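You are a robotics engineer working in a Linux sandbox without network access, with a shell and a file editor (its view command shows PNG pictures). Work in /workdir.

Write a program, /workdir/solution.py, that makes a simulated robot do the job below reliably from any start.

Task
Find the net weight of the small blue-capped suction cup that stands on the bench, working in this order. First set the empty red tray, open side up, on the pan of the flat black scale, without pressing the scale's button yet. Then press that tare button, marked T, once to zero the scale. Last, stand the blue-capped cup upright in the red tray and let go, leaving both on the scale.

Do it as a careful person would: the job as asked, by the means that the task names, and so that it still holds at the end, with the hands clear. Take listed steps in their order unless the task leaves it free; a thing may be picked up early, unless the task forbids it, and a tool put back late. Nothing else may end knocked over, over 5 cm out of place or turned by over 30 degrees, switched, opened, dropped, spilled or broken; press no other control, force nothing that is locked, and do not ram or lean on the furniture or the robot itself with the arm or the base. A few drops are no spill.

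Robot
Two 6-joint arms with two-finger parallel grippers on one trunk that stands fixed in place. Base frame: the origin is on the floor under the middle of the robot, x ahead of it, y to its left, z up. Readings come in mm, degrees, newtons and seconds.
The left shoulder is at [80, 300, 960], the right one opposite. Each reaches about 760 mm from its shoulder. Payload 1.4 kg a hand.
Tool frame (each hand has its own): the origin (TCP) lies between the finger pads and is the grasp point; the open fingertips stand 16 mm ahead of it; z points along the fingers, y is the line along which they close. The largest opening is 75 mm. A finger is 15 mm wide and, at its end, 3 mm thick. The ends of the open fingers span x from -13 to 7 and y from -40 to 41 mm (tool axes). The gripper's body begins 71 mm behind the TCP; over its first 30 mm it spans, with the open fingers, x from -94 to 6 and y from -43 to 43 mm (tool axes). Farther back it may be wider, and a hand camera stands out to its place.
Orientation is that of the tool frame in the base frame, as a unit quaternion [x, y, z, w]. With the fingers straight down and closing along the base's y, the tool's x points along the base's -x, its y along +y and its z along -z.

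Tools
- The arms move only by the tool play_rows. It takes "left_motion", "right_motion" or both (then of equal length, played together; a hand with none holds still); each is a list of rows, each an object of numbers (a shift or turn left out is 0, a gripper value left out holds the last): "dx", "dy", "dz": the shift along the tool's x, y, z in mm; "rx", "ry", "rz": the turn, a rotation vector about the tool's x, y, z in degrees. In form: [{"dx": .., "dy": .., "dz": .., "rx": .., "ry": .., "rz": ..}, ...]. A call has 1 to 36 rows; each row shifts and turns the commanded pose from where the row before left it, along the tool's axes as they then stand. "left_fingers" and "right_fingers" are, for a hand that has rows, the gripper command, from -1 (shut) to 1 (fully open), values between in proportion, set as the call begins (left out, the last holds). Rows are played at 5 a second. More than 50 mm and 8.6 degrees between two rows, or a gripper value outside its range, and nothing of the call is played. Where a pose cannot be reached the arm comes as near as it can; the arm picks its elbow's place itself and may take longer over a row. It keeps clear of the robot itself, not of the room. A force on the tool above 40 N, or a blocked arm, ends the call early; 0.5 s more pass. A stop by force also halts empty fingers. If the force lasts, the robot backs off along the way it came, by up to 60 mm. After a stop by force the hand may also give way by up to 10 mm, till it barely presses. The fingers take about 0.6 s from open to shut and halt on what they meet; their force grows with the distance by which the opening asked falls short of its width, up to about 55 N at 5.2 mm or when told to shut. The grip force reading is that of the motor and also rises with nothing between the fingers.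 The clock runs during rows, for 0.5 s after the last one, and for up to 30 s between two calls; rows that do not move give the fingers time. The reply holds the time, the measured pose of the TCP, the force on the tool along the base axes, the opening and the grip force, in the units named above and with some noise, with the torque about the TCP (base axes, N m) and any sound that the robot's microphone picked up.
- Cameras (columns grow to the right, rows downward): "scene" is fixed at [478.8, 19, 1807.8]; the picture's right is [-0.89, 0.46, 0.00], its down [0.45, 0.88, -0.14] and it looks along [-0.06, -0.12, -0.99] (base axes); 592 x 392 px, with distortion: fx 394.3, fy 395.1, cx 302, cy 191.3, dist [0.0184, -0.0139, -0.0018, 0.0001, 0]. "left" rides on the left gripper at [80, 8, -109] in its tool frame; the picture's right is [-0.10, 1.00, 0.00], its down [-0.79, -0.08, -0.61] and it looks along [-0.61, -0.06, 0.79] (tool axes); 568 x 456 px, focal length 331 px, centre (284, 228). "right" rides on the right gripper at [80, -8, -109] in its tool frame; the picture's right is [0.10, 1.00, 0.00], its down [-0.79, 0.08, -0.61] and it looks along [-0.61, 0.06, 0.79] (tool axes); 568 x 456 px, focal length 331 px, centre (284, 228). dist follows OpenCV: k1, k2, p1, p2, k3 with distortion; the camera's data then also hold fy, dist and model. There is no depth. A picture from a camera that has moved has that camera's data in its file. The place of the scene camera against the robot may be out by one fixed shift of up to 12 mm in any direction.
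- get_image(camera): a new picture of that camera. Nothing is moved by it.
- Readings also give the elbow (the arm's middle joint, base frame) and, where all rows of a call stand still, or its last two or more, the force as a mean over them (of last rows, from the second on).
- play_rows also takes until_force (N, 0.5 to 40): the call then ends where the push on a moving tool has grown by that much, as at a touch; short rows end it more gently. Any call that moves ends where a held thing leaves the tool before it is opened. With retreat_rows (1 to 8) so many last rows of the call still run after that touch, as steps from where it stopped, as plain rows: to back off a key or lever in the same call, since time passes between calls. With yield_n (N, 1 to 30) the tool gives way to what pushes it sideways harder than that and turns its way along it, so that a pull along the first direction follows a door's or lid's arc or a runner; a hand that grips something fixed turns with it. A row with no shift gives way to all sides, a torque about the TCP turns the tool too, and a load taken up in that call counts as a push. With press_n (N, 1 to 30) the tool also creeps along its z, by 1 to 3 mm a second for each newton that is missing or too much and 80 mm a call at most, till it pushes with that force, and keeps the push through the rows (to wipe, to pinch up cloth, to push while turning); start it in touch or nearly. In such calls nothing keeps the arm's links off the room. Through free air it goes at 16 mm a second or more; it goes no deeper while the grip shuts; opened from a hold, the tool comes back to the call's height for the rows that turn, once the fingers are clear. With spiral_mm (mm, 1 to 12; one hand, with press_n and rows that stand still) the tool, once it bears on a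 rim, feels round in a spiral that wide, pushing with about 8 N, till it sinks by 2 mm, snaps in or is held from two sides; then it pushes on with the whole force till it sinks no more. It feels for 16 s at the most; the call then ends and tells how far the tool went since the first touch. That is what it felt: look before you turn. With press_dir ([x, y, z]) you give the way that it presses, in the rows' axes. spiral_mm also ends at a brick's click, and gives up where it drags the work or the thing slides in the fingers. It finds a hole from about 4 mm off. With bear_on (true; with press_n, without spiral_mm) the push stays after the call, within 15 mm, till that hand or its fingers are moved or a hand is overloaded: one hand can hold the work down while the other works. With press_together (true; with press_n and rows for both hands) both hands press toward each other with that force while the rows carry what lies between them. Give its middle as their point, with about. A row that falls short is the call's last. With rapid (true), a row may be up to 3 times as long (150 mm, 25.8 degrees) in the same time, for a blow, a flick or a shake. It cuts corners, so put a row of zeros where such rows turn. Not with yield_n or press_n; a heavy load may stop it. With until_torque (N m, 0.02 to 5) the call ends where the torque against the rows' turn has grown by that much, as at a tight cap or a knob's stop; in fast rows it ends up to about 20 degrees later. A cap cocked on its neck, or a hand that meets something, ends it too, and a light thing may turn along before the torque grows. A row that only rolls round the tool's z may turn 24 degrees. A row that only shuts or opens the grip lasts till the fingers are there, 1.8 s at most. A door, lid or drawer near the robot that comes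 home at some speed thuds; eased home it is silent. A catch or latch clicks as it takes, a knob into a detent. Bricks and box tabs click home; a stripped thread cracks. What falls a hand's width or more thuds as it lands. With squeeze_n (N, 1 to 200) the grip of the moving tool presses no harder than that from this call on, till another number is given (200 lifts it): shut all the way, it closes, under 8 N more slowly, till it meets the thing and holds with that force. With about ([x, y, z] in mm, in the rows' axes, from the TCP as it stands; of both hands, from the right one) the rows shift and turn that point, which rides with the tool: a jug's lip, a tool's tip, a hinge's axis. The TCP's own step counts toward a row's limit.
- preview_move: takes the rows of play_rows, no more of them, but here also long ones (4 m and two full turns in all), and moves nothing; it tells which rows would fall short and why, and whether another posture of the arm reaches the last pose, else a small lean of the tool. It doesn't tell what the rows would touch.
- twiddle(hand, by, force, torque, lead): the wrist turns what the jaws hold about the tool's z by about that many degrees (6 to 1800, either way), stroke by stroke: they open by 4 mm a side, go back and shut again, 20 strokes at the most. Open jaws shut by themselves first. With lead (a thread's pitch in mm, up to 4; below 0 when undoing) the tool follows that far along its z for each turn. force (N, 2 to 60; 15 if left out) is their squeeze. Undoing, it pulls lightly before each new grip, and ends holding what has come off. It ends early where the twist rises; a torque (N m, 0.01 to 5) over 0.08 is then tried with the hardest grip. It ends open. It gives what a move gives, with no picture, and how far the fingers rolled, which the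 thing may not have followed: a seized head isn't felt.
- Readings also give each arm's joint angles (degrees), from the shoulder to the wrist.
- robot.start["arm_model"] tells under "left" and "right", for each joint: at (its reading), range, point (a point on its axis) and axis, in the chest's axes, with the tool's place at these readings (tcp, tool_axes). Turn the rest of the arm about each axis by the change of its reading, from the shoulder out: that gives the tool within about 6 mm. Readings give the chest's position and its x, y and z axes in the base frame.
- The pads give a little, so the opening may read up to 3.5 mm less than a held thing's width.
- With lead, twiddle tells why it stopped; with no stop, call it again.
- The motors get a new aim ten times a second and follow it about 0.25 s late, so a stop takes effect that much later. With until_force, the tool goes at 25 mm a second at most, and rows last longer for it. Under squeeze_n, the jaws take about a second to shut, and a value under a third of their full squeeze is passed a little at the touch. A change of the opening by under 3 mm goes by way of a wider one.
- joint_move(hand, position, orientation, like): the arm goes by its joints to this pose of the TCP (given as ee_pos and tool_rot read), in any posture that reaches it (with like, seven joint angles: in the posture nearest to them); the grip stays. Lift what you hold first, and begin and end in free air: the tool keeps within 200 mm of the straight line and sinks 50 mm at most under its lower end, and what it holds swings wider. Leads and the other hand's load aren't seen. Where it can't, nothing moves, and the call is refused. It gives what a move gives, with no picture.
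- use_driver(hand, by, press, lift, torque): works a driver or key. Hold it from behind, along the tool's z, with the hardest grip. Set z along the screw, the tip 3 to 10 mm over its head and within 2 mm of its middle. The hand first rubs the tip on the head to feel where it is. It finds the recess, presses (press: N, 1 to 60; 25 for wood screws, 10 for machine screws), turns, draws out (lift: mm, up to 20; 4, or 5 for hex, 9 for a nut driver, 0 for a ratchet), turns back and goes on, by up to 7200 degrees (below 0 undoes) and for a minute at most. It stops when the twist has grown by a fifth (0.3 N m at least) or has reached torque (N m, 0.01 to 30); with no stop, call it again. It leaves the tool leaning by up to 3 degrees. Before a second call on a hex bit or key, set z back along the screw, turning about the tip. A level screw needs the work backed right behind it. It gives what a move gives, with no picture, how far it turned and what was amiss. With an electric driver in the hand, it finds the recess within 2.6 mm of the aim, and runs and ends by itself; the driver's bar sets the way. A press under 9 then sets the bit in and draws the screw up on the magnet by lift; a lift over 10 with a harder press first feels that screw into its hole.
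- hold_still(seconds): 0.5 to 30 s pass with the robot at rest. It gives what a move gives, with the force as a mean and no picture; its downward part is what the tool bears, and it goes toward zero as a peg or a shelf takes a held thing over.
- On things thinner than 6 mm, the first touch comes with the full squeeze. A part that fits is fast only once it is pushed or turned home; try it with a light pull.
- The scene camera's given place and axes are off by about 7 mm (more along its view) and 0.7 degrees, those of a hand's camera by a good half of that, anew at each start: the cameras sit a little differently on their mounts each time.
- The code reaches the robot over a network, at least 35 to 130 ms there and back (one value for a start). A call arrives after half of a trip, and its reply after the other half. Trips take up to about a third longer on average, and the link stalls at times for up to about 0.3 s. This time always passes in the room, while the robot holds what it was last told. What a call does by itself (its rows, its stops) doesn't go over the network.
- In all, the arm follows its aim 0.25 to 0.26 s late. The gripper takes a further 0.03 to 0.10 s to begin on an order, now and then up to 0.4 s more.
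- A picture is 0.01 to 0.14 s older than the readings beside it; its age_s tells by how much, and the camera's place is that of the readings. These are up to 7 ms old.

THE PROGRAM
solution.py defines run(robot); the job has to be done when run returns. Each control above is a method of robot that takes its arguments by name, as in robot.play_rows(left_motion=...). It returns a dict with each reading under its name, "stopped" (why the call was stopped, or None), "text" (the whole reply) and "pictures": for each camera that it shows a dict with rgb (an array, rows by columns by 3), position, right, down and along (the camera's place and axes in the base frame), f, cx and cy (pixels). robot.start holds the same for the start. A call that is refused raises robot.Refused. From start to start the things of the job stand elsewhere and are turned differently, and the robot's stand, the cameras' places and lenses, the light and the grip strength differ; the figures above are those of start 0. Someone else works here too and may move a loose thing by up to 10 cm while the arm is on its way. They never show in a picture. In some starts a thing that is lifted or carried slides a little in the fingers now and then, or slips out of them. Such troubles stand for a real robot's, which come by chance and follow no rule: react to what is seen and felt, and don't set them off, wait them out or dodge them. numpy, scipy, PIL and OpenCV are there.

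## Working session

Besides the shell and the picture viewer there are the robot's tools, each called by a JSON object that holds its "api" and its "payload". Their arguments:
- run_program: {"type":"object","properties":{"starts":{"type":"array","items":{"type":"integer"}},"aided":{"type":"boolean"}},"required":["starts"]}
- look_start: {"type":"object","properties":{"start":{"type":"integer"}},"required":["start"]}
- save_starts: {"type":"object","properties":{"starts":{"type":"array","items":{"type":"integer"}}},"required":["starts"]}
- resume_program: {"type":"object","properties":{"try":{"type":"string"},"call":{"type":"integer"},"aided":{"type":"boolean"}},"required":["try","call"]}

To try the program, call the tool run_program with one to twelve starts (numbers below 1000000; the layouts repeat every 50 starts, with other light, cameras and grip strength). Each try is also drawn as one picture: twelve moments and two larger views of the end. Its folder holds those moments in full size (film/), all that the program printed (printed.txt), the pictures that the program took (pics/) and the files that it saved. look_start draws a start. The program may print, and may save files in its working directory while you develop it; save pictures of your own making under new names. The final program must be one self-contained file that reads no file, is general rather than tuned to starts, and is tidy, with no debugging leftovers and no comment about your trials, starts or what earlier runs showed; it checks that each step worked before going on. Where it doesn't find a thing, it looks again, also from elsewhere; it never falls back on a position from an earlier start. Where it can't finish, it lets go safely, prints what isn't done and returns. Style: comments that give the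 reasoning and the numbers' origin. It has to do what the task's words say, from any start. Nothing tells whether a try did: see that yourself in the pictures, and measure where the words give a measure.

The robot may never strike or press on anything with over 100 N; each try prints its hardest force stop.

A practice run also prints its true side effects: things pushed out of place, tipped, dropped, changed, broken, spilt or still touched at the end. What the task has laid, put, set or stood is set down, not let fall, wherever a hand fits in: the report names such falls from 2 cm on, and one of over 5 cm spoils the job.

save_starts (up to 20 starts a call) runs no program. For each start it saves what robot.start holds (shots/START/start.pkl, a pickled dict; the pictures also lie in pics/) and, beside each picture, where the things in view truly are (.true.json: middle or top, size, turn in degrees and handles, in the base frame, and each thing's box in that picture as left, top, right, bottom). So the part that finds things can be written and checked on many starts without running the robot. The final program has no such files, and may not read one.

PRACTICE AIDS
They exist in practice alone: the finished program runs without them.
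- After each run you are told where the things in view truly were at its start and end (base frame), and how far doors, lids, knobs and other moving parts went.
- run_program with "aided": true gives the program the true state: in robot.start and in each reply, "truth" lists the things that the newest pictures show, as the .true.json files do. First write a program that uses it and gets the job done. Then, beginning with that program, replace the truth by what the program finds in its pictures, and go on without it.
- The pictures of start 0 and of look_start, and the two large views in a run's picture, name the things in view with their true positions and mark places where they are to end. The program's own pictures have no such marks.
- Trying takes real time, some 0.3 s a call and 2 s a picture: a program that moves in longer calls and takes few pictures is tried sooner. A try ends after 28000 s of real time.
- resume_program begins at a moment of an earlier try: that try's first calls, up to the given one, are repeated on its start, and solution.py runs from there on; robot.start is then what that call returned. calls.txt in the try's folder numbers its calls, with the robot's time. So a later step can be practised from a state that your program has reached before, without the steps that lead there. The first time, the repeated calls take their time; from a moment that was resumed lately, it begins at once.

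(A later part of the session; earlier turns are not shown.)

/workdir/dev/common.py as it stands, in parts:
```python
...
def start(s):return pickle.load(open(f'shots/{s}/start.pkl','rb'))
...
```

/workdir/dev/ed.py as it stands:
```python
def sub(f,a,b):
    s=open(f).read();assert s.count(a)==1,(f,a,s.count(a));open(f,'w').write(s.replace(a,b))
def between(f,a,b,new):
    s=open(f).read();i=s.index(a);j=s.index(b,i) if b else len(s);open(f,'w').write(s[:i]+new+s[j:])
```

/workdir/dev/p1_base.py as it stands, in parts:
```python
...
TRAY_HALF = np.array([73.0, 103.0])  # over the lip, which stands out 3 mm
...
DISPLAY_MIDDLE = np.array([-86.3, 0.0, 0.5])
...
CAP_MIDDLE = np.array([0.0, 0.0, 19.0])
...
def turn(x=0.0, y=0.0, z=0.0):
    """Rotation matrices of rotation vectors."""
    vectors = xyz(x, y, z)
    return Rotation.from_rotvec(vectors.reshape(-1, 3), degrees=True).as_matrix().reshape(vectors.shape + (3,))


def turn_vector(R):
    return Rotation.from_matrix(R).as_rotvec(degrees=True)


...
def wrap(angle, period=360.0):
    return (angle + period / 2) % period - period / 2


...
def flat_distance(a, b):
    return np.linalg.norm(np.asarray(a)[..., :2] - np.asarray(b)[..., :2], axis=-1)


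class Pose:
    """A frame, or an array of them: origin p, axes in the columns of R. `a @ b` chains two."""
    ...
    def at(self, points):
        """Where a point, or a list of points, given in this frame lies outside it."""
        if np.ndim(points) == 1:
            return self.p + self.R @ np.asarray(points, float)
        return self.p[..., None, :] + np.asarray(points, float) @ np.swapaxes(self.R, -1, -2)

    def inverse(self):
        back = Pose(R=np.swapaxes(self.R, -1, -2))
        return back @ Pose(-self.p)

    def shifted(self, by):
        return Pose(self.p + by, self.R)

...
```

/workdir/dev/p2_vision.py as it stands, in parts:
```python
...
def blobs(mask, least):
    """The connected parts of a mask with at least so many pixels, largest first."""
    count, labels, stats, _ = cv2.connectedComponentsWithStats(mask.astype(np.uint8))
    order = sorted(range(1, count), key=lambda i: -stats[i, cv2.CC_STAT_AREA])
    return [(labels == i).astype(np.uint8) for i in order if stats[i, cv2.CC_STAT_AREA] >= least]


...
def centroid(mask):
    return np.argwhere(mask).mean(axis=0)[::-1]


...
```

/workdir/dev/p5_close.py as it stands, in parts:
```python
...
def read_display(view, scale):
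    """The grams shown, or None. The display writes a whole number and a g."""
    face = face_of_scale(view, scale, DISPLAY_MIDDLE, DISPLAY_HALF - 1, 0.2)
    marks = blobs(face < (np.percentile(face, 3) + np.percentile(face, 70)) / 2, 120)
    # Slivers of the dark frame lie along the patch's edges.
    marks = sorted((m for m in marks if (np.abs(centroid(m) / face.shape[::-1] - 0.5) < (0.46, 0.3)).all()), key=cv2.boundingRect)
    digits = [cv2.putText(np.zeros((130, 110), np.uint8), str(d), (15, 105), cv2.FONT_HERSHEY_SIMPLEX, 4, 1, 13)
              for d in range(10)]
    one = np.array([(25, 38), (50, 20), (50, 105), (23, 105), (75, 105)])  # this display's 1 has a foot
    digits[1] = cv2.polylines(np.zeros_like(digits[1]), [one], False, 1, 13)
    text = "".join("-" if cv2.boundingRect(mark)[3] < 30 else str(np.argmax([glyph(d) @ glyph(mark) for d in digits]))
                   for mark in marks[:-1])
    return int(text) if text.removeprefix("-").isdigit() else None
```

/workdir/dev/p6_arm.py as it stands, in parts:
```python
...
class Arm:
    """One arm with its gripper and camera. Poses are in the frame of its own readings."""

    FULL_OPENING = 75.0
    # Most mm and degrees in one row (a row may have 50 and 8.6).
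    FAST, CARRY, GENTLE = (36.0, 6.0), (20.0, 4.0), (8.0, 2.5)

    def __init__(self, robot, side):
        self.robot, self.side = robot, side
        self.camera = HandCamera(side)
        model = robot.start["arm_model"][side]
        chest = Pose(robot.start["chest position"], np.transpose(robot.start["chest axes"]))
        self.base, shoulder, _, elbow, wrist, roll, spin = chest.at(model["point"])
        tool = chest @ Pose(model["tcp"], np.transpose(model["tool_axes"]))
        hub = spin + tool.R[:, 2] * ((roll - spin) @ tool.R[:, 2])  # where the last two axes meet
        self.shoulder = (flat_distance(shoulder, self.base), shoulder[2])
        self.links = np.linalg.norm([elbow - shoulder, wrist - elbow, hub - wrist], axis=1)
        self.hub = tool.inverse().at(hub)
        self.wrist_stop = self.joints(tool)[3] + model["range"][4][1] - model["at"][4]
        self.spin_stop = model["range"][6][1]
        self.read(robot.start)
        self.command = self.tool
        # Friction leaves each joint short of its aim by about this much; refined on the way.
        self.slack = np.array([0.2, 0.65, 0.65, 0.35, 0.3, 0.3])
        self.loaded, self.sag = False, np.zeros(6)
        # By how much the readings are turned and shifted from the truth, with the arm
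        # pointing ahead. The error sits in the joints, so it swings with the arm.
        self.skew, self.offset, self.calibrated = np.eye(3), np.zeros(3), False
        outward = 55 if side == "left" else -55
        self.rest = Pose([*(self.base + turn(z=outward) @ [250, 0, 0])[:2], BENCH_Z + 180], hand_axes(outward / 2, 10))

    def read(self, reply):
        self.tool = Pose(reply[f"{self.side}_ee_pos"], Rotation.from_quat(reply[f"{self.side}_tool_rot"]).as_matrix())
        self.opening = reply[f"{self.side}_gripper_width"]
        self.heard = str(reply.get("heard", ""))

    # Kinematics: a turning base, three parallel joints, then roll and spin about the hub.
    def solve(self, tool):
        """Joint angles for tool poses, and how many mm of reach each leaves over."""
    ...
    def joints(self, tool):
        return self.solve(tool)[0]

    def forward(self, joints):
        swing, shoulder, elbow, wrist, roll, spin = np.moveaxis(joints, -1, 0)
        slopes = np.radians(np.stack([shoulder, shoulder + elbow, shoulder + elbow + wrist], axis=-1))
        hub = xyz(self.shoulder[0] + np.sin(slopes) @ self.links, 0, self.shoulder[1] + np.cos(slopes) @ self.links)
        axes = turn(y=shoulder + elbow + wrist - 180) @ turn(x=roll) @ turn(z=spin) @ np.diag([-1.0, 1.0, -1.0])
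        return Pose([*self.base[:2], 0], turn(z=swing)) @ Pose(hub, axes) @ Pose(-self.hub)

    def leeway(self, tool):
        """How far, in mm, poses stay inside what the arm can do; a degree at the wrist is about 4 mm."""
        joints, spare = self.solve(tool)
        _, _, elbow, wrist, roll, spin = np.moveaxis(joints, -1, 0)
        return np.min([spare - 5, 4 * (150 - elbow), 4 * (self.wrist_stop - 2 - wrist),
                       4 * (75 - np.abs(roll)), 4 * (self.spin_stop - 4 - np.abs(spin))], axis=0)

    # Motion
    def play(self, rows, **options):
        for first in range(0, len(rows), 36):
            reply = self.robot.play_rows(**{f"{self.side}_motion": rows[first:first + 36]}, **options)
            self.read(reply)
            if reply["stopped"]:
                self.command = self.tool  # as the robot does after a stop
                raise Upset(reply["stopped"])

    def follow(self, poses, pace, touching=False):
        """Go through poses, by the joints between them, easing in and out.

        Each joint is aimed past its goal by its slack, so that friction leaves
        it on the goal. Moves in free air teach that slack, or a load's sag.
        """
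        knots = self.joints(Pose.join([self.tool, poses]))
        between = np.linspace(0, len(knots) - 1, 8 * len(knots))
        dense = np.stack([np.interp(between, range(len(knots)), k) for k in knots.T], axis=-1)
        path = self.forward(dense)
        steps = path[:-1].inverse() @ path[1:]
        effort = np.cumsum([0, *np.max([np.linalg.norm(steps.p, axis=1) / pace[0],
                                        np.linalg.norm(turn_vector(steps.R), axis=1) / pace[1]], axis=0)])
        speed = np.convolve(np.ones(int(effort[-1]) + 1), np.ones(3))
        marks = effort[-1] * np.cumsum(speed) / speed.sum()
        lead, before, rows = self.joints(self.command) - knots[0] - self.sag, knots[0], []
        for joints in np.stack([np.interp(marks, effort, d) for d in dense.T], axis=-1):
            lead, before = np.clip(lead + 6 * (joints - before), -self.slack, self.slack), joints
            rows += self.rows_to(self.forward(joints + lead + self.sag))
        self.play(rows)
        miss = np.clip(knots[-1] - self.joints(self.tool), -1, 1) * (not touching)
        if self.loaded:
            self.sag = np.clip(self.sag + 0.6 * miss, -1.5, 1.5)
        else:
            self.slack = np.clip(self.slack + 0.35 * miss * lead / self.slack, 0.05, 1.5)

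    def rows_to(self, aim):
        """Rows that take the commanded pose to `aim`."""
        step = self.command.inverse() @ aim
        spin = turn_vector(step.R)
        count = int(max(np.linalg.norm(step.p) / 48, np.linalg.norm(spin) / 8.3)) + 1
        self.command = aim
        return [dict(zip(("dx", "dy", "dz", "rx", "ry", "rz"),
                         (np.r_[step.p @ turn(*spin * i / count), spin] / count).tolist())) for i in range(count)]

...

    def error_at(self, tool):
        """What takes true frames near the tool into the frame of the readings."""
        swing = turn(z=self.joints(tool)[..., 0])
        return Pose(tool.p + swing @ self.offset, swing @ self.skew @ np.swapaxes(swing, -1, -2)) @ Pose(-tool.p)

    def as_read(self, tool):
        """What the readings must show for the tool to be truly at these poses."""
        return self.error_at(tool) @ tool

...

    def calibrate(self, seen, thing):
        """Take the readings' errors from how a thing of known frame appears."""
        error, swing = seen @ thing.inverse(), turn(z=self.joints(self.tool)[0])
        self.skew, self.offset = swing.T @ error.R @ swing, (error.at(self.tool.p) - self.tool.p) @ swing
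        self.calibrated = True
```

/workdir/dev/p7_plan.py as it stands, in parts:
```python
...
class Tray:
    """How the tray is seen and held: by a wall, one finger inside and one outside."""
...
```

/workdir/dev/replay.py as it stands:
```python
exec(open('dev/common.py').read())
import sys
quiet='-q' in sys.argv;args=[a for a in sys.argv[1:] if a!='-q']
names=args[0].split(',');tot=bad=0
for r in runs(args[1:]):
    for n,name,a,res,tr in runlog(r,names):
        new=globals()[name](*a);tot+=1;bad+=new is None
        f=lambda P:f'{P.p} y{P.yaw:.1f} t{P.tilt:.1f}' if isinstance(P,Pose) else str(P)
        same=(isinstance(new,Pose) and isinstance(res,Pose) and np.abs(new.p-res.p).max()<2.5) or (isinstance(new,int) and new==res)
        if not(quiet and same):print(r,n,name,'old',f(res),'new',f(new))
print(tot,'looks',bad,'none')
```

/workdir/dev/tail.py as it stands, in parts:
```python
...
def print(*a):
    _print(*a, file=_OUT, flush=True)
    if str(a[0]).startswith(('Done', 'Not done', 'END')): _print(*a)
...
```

```bash
cd /workdir; cat > dev/t11.py <<'E'
exec(open('dev/common.py').read())
class R: pass
obs=pickle.load(open('dev/obs.pkl','rb'))
G={}
for o in obs:G.setdefault((o['run'],o['side']),[]).append(o)
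def jac(arm,T,p):
    q=arm.joints(T);E=arm.forward(q+np.eye(6)*0.1)@arm.forward(q).inverse()
    return np.vstack([(E.at(p)-p).T,turn_vector(E.R).T])/0.1,q
D=[];RES=[]
for (r,side),O in G.items():
    rb=R();rb.start=start(O[0]['s']%50);arm=Arm(rb,side)
    for o in O:
        T=Pose(*o['T']);S=Pose(*o['seen']);P=Pose(*o['true'])
        if o['k']=='tray' and abs(wrap(S.yaw-P.yaw))>90:P=P@Pose(R=turn(z=180))
        loc={'cup':CAP_MIDDLE,'scale':DISPLAY_MIDDLE}.get(o['k'])
        if loc is None:
            loc=S.inverse().at(T.p);loc=np.r_[np.clip(loc[:2],-TRAY_HALF,TRAY_HALF)*.7,28]
        o['J'],o['q']=jac(arm,T,S.at(loc));o['e']=np.r_[S.at(loc)-P.at(loc),turn_vector(S.R@P.R.T)]
        o['reach']=flat_distance(T.p,arm.base);o['arm']=arm;o['loc']=loc
        big=1e3
        o['sig']=np.array([1.5,1.5,1.5,*([big]*3 if o['k']=='cup' else [.6,.6,.6])])*(1.5 if o['wide'] else 1)
        if o['k']=='tray' and (o['held'] or o['tilt']>0):o['sig']=np.full(6,big)
    A=np.vstack([o['J']/o['sig'][:,None] for o in O]);b=np.concatenate([o['e']/o['sig'] for o in O])
    w=np.ones(len(b))
    for _ in range(5):
        d=np.linalg.solve(A.T*w@A+np.eye(6)/9,A.T@(w*b));w=1/(1+((b-A@d)/3)**2)
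    res=np.array([np.where(o['sig']<100,o['e']-o['J']@d,np.nan) for o in O])
    raw=np.array([np.where(o['sig']<100,o['e'],np.nan) for o in O])
    for o in O:o['res']=o['e']-o['J']@d
    D.append(d)
    if __name__=='__main__':print(r,side[0],len(O),'d',d.round(1),'res',np.sqrt(np.nanmean(res**2,0)).round(1),'rawsd',np.nanstd(raw,0)[:3].round(1))
D=np.array(D);print('mean',D.mean(0),'sd',D.std(0));print(np.corrcoef(D.T))
E
python3 dev/t11.py 2>&1 | grep -v Warn
```

```text
6_0 r 19 d [-1.   0.8 -0.9  1.   2.5 -0.3] res [25.8  6.3  4.4  0.9  0.7 26.2] rawsd [25.6  7.5  3.5]
6_17 r 16 d [ 0.3  0.3 -0.4  0.  -0.6 -0.8] res [2.1 1.9 3.1 0.2 0.7 0.3] rawsd [1.9 2.2 3.1]
6_2 r 17 d [-0.8  1.9 -2.   1.9  1.9  0.1] res [3.7 4.1 2.6 0.7 1.  0.6] rawsd [3.5 5.6 2.7]
6_3 r 37 d [ 0.8 -1.5  1.8 -3.1  0.4  2.6] res [1.7 2.5 0.4 0.3 0.5 1.8] rawsd [1.4 3.3 1.2]
6_3 l 6 d [ 0.6 -1.   1.7 -2.3 -1.6  1.4] res [2.  1.4 0.4 0.2 0.3 0.2] rawsd [2.  3.  0.4]
6_4 r 16 d [ 0.1 -2.9  3.9 -4.7  0.3 -2.8] res [3.7 6.4 1.8 0.5 0.4 0.2] rawsd [6.4 8.6 4.3]
6_6 r 6 d [ 0.1 -1.2  1.7 -1.7  1.1 -1.6] res [1.3 0.5 0.5 0.2 0.3 0.1] rawsd [1.4 1.3 0.7]
6_6 l 10 d [ 0.1 -1.1  1.1 -1.7  0.6  3.3] res [2.1 2.3 1.1 0.3 0.3 0.2] rawsd [2.7 3.7 1.8]
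7_10 r 17 d [ 0.1 -0.   0.3 -0.6 -0.2 -3.7] res [13.8  1.7  2.2  0.4  0.6  0.4] rawsd [14.8  2.3  2.3]
7_11 r 17 d [ 1.8 -2.5  3.1 -3.9 -2.8 -2.2] res [0.7 2.2 0.9 0.2 0.2 0.2] rawsd [5.4 3.9 4.5]
7_11 l 6 d [-0.6 -0.4  0.2 -0.1  1.4  0.6] res [1.  0.7 1.2 0.  0.1 0.1] rawsd [1.3 1.3 1. ]
7_12 r 16 d [-0.4  0.1 -0.  -0.4  1.2  1.1] res [0.8 1.4 1.6 0.4 0.4 0.1] rawsd [1.3 2.  1.5]
7_13 r 6 d [-0.1 -1.   1.5 -2.4  1.2 -1.7] res [0.2 1.  0.4 0.2 0.1 0.1] rawsd [0.2 2.1 0.3]
7_13 l 10 d [ 0.2 -0.5  0.9 -1.6 -0.7 -1.1] res [1.8 0.8 1.2 0.3 0.2 0.1] rawsd [2.1 1.  1.6]
7_14 r 16 d [ 0.6 -3.1  3.6 -4.8  1.7 -3.2] res [1.3 4.2 1.9 0.5 0.6 0.1] rawsd [5.9 4.7 2.8]
7_14 l 7 d [-1.6 -0.5  0.6 -0.8  2.9 -2.2] res [0.5 1.9 1.4 0.  0.2 0.1] rawsd [0.9 3.1 1.3]
7_15 r 16 d [ 2.4 -2.8  3.1 -4.3 -3.7  0. ] res [3.4 7.7 1.5 0.5 1.3 0.4] rawsd [ 3.8 13.4  5.1]
7_16 r 17 d [ 0.6 -2.   2.6 -3.3 -0.2 -2.1] res [1.5 2.5 0.8 0.3 0.3 0.2] rawsd [4.3 2.9 2.5]
7_16 l 8 d [-0.9  0.2 -0.8  0.   1.7 -1. ] res [0.6 1.4 1.6 0.2 0.2 0.6] rawsd [1.4 2.3 1.9]
7_3 r 16 d [ 0.8 -2.2  3.1 -4.   0.2  2.7] res [0.9 2.4 0.7 0.2 0.7 0.3] rawsd [1.6 4.3 3. ]
7_3 l 10 d [ 0.5 -1.2  1.9 -2.  -1.6  1.5] res [1.6 1.1 1.4 0.1 0.5 0.2] rawsd [2.7 2.3 0.8]
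7_5 r 16 d [-0.1 -0.2  0.6 -1.1  1.1  3.4] res [1.  1.4 1.6 0.3 0.4 0.2] rawsd [1.8 1.8 2.1]
7_7 r 16 d [ 0.   1.4 -1.6  1.1 -0.3  1.5] res [1.6 1.5 2.4 0.4 0.8 0.3] rawsd [2.  1.7 1.2]
7_7 l 7 d [ 0.1  0.5 -0.8  0.2 -0.2  0.6] res [0.8 1.3 0.9 0.2 0.2 0.2] rawsd [0.8 1.3 0.5]
7_8 r 16 d [ 1.4 -2.3  3.  -3.6 -3.  -1.4] res [1.4 4.1 1.6 0.4 1.  0.2] rawsd [3.6 7.5 5.6]
7_9 r 29 d [ 1.4 -2.3  3.3 -3.8 -2.5  1.4] res [2.1 3.  2.1 0.3 0.4 0.3] rawsd [2.7 6.  6.6]
8_18 r 20 d [-0.4 -0.7  1.  -1.4  0.9 -1.1] res [1.  1.4 1.5 0.2 0.2 0.3] rawsd [1.7 2.  2.1]
8_18 l 6 d [-1.  -0.2  0.1 -0.5  2.1  1.7] res [0.6 0.4 1.5 0.3 0.3 0.2] rawsd [1.5 2.1 1.7]
8_19 r 16 d [ 0.7 -0.1  0.1 -0.4 -2.2 -3.3] res [1.  1.2 2.6 0.2 0.5 0.2] rawsd [2.7 1.9 3. ]
8_19 l 10 d [-1.  -0.9  0.8 -1.3  1.2 -0. ] res [0.8 1.1 0.9 0.2 0.2 0.1] rawsd [1.9 3.3 2.1]
8_20 r 17 d [ 1.3 -1.4  2.  -2.6 -1.8  4. ] res [1.6 1.9 1.6 0.2 0.7 0.3] rawsd [3.  4.3 3.8]
8_20 l 8 d [ 1.1  0.9 -1.3  1.5 -2.8  0.3] res [1.5 1.7 1.9 0.1 0.4 0.5] rawsd [2.3 3.4 2.2]
8_21 r 16 d [ 0.2 -1.9  2.4 -3.   0.8 -0.8] res [1.7 2.4 1.  0.2 0.2 0.1] rawsd [3.5 3.4 2.3]
8_21 l 6 d [ 0.4 -0.2  0.1 -0.  -1.4 -0.4] res [1.1 0.7 1.2 0.2 0.2 0.2] rawsd [1.5 1.3 1.3]
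8_22 r 6 d [ 0.8 -2.9  4.  -5.3  0.7 -4.7] res [1.5 0.9 0.8 0.2 0.5 0.1] rawsd [0.7 2.7 0.9]
8_22 l 9 d [ 0.1 -0.7  0.9 -1.3  0.3  2.6] res [1.3 1.3 1.7 0.2 0.4 0.2] rawsd [1.3 2.  2.6]
8_23 r 11 d [-0.5 -0.2  0.  -0.3  1.4 -0.5] res [1.1 1.3 2.4 0.3 0.7 0.1] rawsd [1.5 2.5 2.1]
8_23 l 10 d [ 0.5  1.2 -1.7  1.4 -0.8  1.2] res [2.9 1.8 1.8 0.4 0.1 0.4] rawsd [3.4 2.3 1.9]
mean [ 0.23 -0.81  1.05 -1.55 -0.02 -0.12] sd [0.83 1.26 1.63 1.9  1.65 2.08]
[[ 1.   -0.55  0.55 -0.56 -0.87  0.02]
 [-0.55  1.   -0.99  0.98  0.25  0.24]
 [ 0.55 -0.99  1.   -0.99 -0.26 -0.23]
 [-0.56  0.98 -0.99  1.    0.24  0.22]
 [-0.87  0.25 -0.26  0.24  1.   -0.06]
 [ 0.02  0.24 -0.23  0.22 -0.06  1.  ]]
```

```bash
cd /workdir; cat > dev/t12.py <<'E'
__name__='x'
exec(open('dev/t11.py').read())
def feats(o):
    T=Pose(*o['T']);S=Pose(*o['seen']);p=S.at(o['loc']);arm=o['arm'];q=o['q'];sw=turn(z=q[0])
    F={}
    for i in range(6):F[f'j{i}']=o['J'][:,i]
    for i,a in enumerate('xyz'):
        F['tt'+a]=np.r_[T.R[:,i],0,0,0]
        F['tr'+a]=np.r_[np.cross(T.R[:,i],p-T.p)*np.pi/180,T.R[:,i]]
        F['st'+a]=np.r_[sw[:,i],0,0,0]
        F['br'+a]=np.r_[np.cross(np.eye(3)[i],p-arm.base)*np.pi/180,np.eye(3)[i]]
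    F['btx']=np.eye(6)[0];F['bty']=np.eye(6)[1]
    sl=np.radians(q[1]+q[2]);ax=sw@[np.sin(sl),0,np.cos(sl)]
    s1=np.radians(q[1]);el=np.r_[arm.base[:2],0]+sw@[arm.shoulder[0]+arm.links[0]*np.sin(s1),0,arm.shoulder[1]+arm.links[0]*np.cos(s1)]
    F['fore']=np.r_[np.cross(ax,p-el)*np.pi/180,ax]
    c=[0,0,-90.];lev=(arm.forward(q+np.eye(6)*0.1).at(c)[:,2]-arm.forward(q).at(c)[2])/np.radians(0.1)/1000
    for i in(1,2,3,4):F[f'g{i}']=o['J'][:,i]*lev[i]*(2 if i<3 else 20)
    return F
for O in G.values():
    for o in O:
        f=feats(o);names=list(f);o['F']=np.array(list(f.values())).T
        if np.abs(o['res'][:3]).max()>25:o['sig']=np.full(6,1e3)
def em(use,iters=150):
    idx=[names.index(u) for u in use];var=np.ones(len(idx))*4;mu=np.zeros(len(idx))
    AB=[(np.vstack([o['F'][:,idx]/o['sig'][:,None] for o in O]),np.concatenate([o['e']/o['sig'] for o in O])) for O in G.values()]
    for _ in range(iters):
        M=[];V=[];ll=0
        for A,b in AB:
            C=np.linalg.inv(A.T@A+np.diag(1/var));m=C@(A.T@b+mu/var);M.append(m);V.append(np.diag(C))
            ll+=-.5*(np.sum((b-A@m)**2)+np.sum((m-mu)**2/var)-np.linalg.slogdet(C)[1]+np.log(var).sum())
        M=np.array(M);mu=M.mean(0)*MEAN;var=np.mean((M-mu)**2+V,0)+1e-6
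    res=np.array([np.where(o['sig']<100,o['e']-o['F'][:,idx]@m,np.nan) for O,m in zip(G.values(),M) for o in O])
    print(round(ll),'res',np.sqrt(np.nanmean(res**2,0)),{u:(round(a,1),round(np.sqrt(v),1)) for u,a,v in zip(use,mu.tolist(),var.tolist())}.__repr__().replace('np.float64',''))
J6=[f'j{i}' for i in range(6)];TT=['ttx','tty','ttz'];TR=['trx','try','trz'];ST=['stx','sty','stz']
MEAN=0
if 'go' in __import__('sys').argv:
  for use in(J6,TT+TR,J6+TT,J6+ST,J6+TT+TR,names):em(use)
  MEAN=1;em(J6+TT+TR);em(names)
E
python3 dev/t12.py go 2>&1 | grep -v Warn | tail -8
```

```text
-1813 res [1.85 2.72 1.7  0.38 0.59 0.68] {'j0': (0.0, (0.8)), 'j1': (-0.0, (1.4)), 'j2': (0.0, (1.9)), 'j3': (-0.0, (2.4)), 'j4': (-0.0, (1.6)), 'j5': (-0.0, (2.1))}
-2582 res [2.42 3.37 2.62 0.72 0.68 0.71] {'ttx': (-0.0, (4.7)), 'tty': (0.0, (4.0)), 'ttz': (-0.0, (2.9)), 'trx': (-0.0, (1.7)), 'try': (-0.0, (1.6)), 'trz': (-0.0, (2.3))}
-1675 res [1.67 2.35 1.5  0.34 0.53 0.67] {'j0': (0.0, (1.1)), 'j1': (-0.0, (1.5)), 'j2': (0.0, (1.9)), 'j3': (-0.0, (2.3)), 'j4': (-0.0, (1.6)), 'j5': (-0.0, (2.2)), 'ttx': (-0.0, (2.7)), 'tty': (-0.0, (4.8)), 'ttz': (0.0, (3.0))}
-1717 res [1.69 2.53 1.51 0.33 0.47 0.69] {'j0': (0.0, (1.2)), 'j1': (-0.0, (1.2)), 'j2': (0.0, (1.1)), 'j3': (-0.0, (1.9)), 'j4': (-0.0, (1.6)), 'j5': (-0.0, (2.3)), 'stx': (0.0, (4.8)), 'sty': (-0.0, (6.2)), 'stz': (-0.0, (4.4))}
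-1633 res [1.58 2.3  1.42 0.38 0.44 0.66] {'j0': (0.0, (1.2)), 'j1': (-0.0, (1.4)), 'j2': (0.0, (1.6)), 'j3': (-0.0, (1.9)), 'j4': (-0.0, (1.8)), 'j5': (-0.0, (0.5)), 'ttx': (-0.0, (2.5)), 'tty': (-0.0, (4.1)), 'ttz': (0.0, (3.1)), 'trx': (-0.0, (0.7)), 'try': (-0.0, (0.9)), 'trz': (0.0, (2.2))}
-1200 res [1.07 1.31 1.3  0.31 0.4  0.59] {'j0': (-0.0, (0.3)), 'j1': (-0.0, (0.1)), 'j2': (0.0, (0.1)), 'j3': (-0.0, (2.0)), 'j4': (-0.0, (1.3)), 'j5': (0.0, (2.2)), 'ttx': (-0.0, (0.9)), 'trx': (-0.0, (0.7)), 'stx': (0.0, (0.5)), 'brx': (-0.0, (0.2)), 'tty': (0.0, (1.5)), 'try': (0.0, (0.3)), 'sty': (0.0, (0.6)), 'bry': (0.0, (0.4)), 'ttz': (0.0, (2.1)), 'trz': (-0.0, (0.4)), 'stz': (-0.0, (0.4)), 'brz': (-0.0, (0.4)), 'btx': (-0.0, (7.8)), 'bty': (-0.0, (2.4)), 'fore': (0.0, (1.0)), 'g1': (0.0, (0.6)), 'g2': (0.0, (0.1)), 'g3': (-0.0, (0.1)), 'g4': (0.0, (0.2))}
-1570 res [1.7  2.35 1.39 0.45 0.48 0.66] {'j0': (0.4, (1.0)), 'j1': (-1.4, (0.6)), 'j2': (1.4, (0.4)), 'j3': (-1.4, (0.7)), 'j4': (-0.4, (1.8)), 'j5': (0.1, (0.6)), 'ttx': (-0.5, (2.2)), 'tty': (-0.7, (3.3)), 'ttz': (3.0, (0.9)), 'trx': (-0.4, (0.8)), 'try': (0.0, (1.0)), 'trz': (0.5, (2.2))}
-1082 res [1.11 1.24 1.29 0.32 0.38 0.6 ] {'j0': (-0.1, (0.3)), 'j1': (-0.3, (0.1)), 'j2': (0.6, (0.2)), 'j3': (-0.9, (1.6)), 'j4': (-1.4, (1.1)), 'j5': (0.4, (2.2)), 'ttx': (-1.6, (0.2)), 'trx': (-0.5, (0.6)), 'stx': (1.3, (0.3)), 'brx': (0.0, (0.2)), 'tty': (0.5, (0.8)), 'try': (-0.3, (0.3)), 'sty': (1.1, (0.7)), 'bry': (0.7, (0.1)), 'ttz': (2.2, (0.3)), 'trz': (-0.5, (0.4)), 'stz': (1.4, (0.3)), 'brz': (-0.1, (0.3)), 'btx': (-5.4, (7.1)), 'bty': (0.1, (2.4)), 'fore': (1.2, (0.8)), 'g1': (0.7, (0.1)), 'g2': (0.9, (0.1)), 'g3': (-0.3, (0.1)), 'g4': (1.0, (0.2))}
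```

```bash
cd /workdir; cat > dev/t13.py <<'E'
exec(open('dev/t12.py').read())
rng=np.random.default_rng(0)
def pred(prior,sxy=5,sz=2,sr=.7,which='all',mean={}):
    idx=[names.index(u) for u in prior];var=np.array(list(prior.values()))**2;mu=np.array([mean.get(u,0) for u in prior],float)
    out={'cup':[],'tray':[],'first':[],'rot':[]}
    for O in G.values():
        H=np.diag(1/var);g=mu/var;seenany=False
        for o in O:
            if np.abs(o['res'][:3]).max()>25:continue
            F=o['F'][:,idx];m=np.linalg.solve(H,g);r=o['e']-F@m
            if o['held']:
                if o['k']=='cup':out['cup'].append(r[2])
                else:
                    S=Pose(*o['seen']);p=S.at(o['loc']);pr=F@m
                    B=Pose(p-pr[:3],turn(*-pr[3:]))@Pose(-p)@S
                    out['tray'].append(B.at(Tray.shape)[:,2].min()-o['true'][0][2])
                continue
            if o['tilt']>0:continue
            if o['wide'] and seenany:
                out['first'].append(r[2])
                if o['k']!='cup':out['rot'].append(np.hypot(*r[3:5]))
            if which=='wide' and not o['wide']:continue
            sig=np.array([sxy,sxy,sz*(1.5 if o['wide'] else 1),*([1e3]*3 if o['k']=='cup' else [sr,sr,1.2])])
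            e=o['e']+np.r_[rng.normal(0,3,2),0,0,0,0]
            H=H+F.T/sig**2@F;g=g+F.T@(e/sig**2);seenany=True
    print({k:(len(v),np.round([np.mean(v),np.std(v),np.min(v),np.max(v)],1).tolist()) for k,v in out.items()})
base=dict(j0=.5,j1=.4,j2=.3,j3=2.2,j4=1.8,j5=2.2,btx=8,bty=8,stz=2.5)
pred(base);pred(base,which='wide');pred({**base,'fore':1});pred({**base,'ttz':2,'stz':1});pred(base,sz=1);pred(base,sxy=10);pred({**base,'j1':.8})
pred(base,mean=dict(j3=-1.5,j1=-.3));pred({**base,'j1':.3},mean=dict(j1=-.8,stz=-6))
E
python3 dev/t13.py 2>&1 | grep -v Warn | tail -9
```

```text
{'cup': (61, [2.2, 2.5, -7.5, 8.6]), 'tray': (58, [1.6, 2.3, -7.5, 6.9]), 'first': (200, [-0.1, 2.0, -4.3, 5.8]), 'rot': (155, [0.6, 0.4, 0.0, 2.5])}
{'cup': (61, [3.0, 2.6, -7.5, 8.6]), 'tray': (58, [2.7, 2.6, -7.6, 8.6]), 'first': (200, [0.2, 1.8, -3.6, 6.3]), 'rot': (155, [0.6, 0.4, 0.0, 2.5])}
{'cup': (61, [2.2, 2.5, -7.5, 8.6]), 'tray': (58, [1.6, 2.3, -7.7, 7.0]), 'first': (200, [-0.1, 2.0, -4.3, 5.6]), 'rot': (155, [0.6, 0.4, 0.0, 2.5])}
{'cup': (61, [2.2, 2.5, -7.6, 8.6]), 'tray': (58, [1.6, 2.3, -7.5, 6.9]), 'first': (200, [-0.1, 1.9, -4.3, 5.7]), 'rot': (155, [0.6, 0.4, 0.0, 2.6])}
{'cup': (61, [2.0, 2.5, -7.6, 8.6]), 'tray': (58, [1.5, 2.2, -7.7, 7.1]), 'first': (200, [0.0, 1.9, -4.4, 5.9]), 'rot': (155, [0.6, 0.4, 0.0, 2.5])}
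{'cup': (61, [2.2, 2.5, -7.5, 8.6]), 'tray': (58, [1.6, 2.3, -7.6, 7.1]), 'first': (200, [-0.1, 2.0, -4.3, 5.3]), 'rot': (155, [0.6, 0.4, 0.0, 2.5])}
{'cup': (61, [2.1, 2.5, -7.3, 8.6]), 'tray': (58, [1.5, 2.3, -7.2, 7.2]), 'first': (200, [-0.1, 1.9, -4.5, 6.0]), 'rot': (155, [0.6, 0.4, 0.0, 2.5])}
{'cup': (61, [2.0, 2.5, -7.8, 8.5]), 'tray': (58, [1.4, 2.3, -7.7, 6.7]), 'first': (200, [-0.3, 1.8, -4.3, 4.7]), 'rot': (155, [0.6, 0.4, 0.0, 2.6])}
{'cup': (61, [2.0, 2.5, -8.4, 8.5]), 'tray': (58, [1.4, 2.3, -8.0, 6.4]), 'first': (200, [0.1, 1.6, -3.7, 5.8]), 'rot': (155, [0.6, 0.4, 0.0, 2.7])}
```

```bash
cd /workdir/dev; cp -r /workdir/dev /workdir/dev_bak2 2>/dev/null; cat > e1.py <<'E'
from ed import *
f='p6_arm.py'
sub(f,'''    FAST, CARRY, GENTLE = (36.0, 6.0), (20.0, 4.0), (8.0, 2.5)
''','''    FAST, CARRY, GENTLE = (36.0, 6.0), (20.0, 4.0), (8.0, 2.5)
    STIFFNESS = np.array([80, 80, 80, 10, 10, 10])  # of the joints, N m a radian, from how they give under a load
    # How far the joints' readings may be off, the wrist's most; then the arm's place against the scene camera.
    ERROR_SPREAD = np.array([0.5, 0.4, 0.3, 2.2, 1.8, 2.2, 20, 20, 2.5])
''')
between(f,"        self.read(robot.start)\n","        outward = 55",'''        self.clicks = 0
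        self.read(robot.start)
        self.command = self.tool
        # Friction leaves each joint short of its aim by its slack, and its own weight
        # pulls it aside by its trim; both are refined on the way.
        self.slack, self.trim = np.array([0.2, 0.55, 0.5, 0.35, 0.3, 0.25]), np.zeros(6)
        self.held = self.grip = None  # the kind of thing in the fingers, and the tool's pose in its frame
        self.errors, self.covariance, self.calibrated = np.zeros(9), np.diag(self.ERROR_SPREAD ** 2), False
''')
sub(f,'''        self.heard = str(reply.get("heard", ""))
''','''        self.clicks += "click" in str(reply.get("heard"))
''')
sub(f,'''    # Motion
''','''    def nudged(self, joints, by):
        """How all that rides with the tool moves when the joints are changed by so much."""
        return self.forward(joints + by) @ self.forward(joints).inverse()

    def droop(self, joints):
        """By how much the joints have to be aimed off to bear the arm and what it holds."""
        if not self.held:
            return self.trim
        middle = (self.forward(joints) @ self.grip.inverse()).at(self.held.middle)
        levers = np.degrees(self.nudged(joints, np.eye(6)).at(middle)[:, 2] - middle[2]) / 1000  # metres
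        return self.trim + np.degrees(self.held.weight * levers / self.STIFFNESS)

    # Motion
''')
sub(f,"it on the goal. Moves in free air teach that slack, or a load's sag.","it on the goal. What a move in free air misses corrects slack and trim.")
sub(f,"- knots[0] - self.sag, knots[0], []","- knots[0] - self.droop(knots[0]), knots[0], []")
sub(f,"joints + lead + self.sag","joints + lead + self.droop(joints)")
between(f,"        if self.loaded:\n","    def rows_to",'''        self.slack = np.clip(self.slack + 0.12 * miss * lead / self.slack, 0.1, 1)
        self.trim = np.clip(self.trim + 0.22 * miss, -1, 1)

''')
between(f,"    def error_at(self, tool):","    def as_read",'''    def error_at(self, tool):
        """What takes true frames near the tool into the frame of the readings."""
        return self.nudged(self.joints(tool), self.errors[:6]).shifted(self.errors[6:])

''')
between(f,"    def calibrate(self, seen, thing):",None,'''    def calibrate(self, seen, thing, mark, round_thing=False):
        """Refine the readings' errors (a Kalman step) by how a thing of known frame appears.

        `mark` is its best seen point. A small round thing tells its place only.
        """
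        place, nudged = seen.at(mark), self.nudged(self.joints(self.tool), np.eye(6))
        slopes = np.c_[np.c_[nudged.at(place) - place, turn_vector(nudged.R)].T, np.eye(6, 3)]
        error = np.r_[place - thing.at(mark), turn_vector(seen.R @ thing.R.T)]
        noise = np.array([8, 8, 2, 0.7, 0.7, 1.2]) + 1000 * round_thing * (np.arange(6) > 2)
        gain = self.covariance @ slopes.T @ np.linalg.inv(slopes @ self.covariance @ slopes.T + np.diag(noise ** 2))
        self.errors += gain @ (error - slopes @ self.errors)
        self.covariance -= gain @ slopes @ self.covariance
        self.calibrated |= not round_thing


''')
f='p5_close.py'
between(f,"    # Slivers of the dark frame","    digits = [",'''    # Slivers of the dark frame lie along the patch's edges.
    ink = sum((m for m in marks if (np.abs(centroid(m) / face.shape[::-1] - 0.5) < (0.46, 0.3)).all()),
              np.zeros(face.shape, np.uint8))
    # A thin stroke may break, so characters are parted by the blank columns between them.
    marks = sorted((ink & columns for columns in blobs(ink.any(axis=0, keepdims=True), 1)), key=cv2.boundingRect)
''')
E
python3 e1.py; cd ..; cat dev/t7.py; python3 dev/replay.py -q read_display 5-8
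```

```text
exec(open('dev/common.py').read())
import sys
ims=[]
for r in runs(sys.argv[1:]):
  for n,name,a,res,tr in runlog(r,['read_display']):
    new=read_display(*a)
    if new not in (0,16,160):
        print(r,n,res,new);f=face_of_scale(a[0], a[1], DISPLAY_MIDDLE, DISPLAY_HALF - 1, 0.2)
        ims+=[np.dstack([x]*3).astype(np.uint8) for x in (f,255*(f < (np.percentile(f, 3) + np.percentile(f, 70)) / 2))]
if ims:tile(ims,'pics/a.png',4)
5_1 150 read_display old 260 new 160
5_1 188 read_display old 26 new 16
7_15 70 read_display old 166 new 16
71 looks 0 none
```

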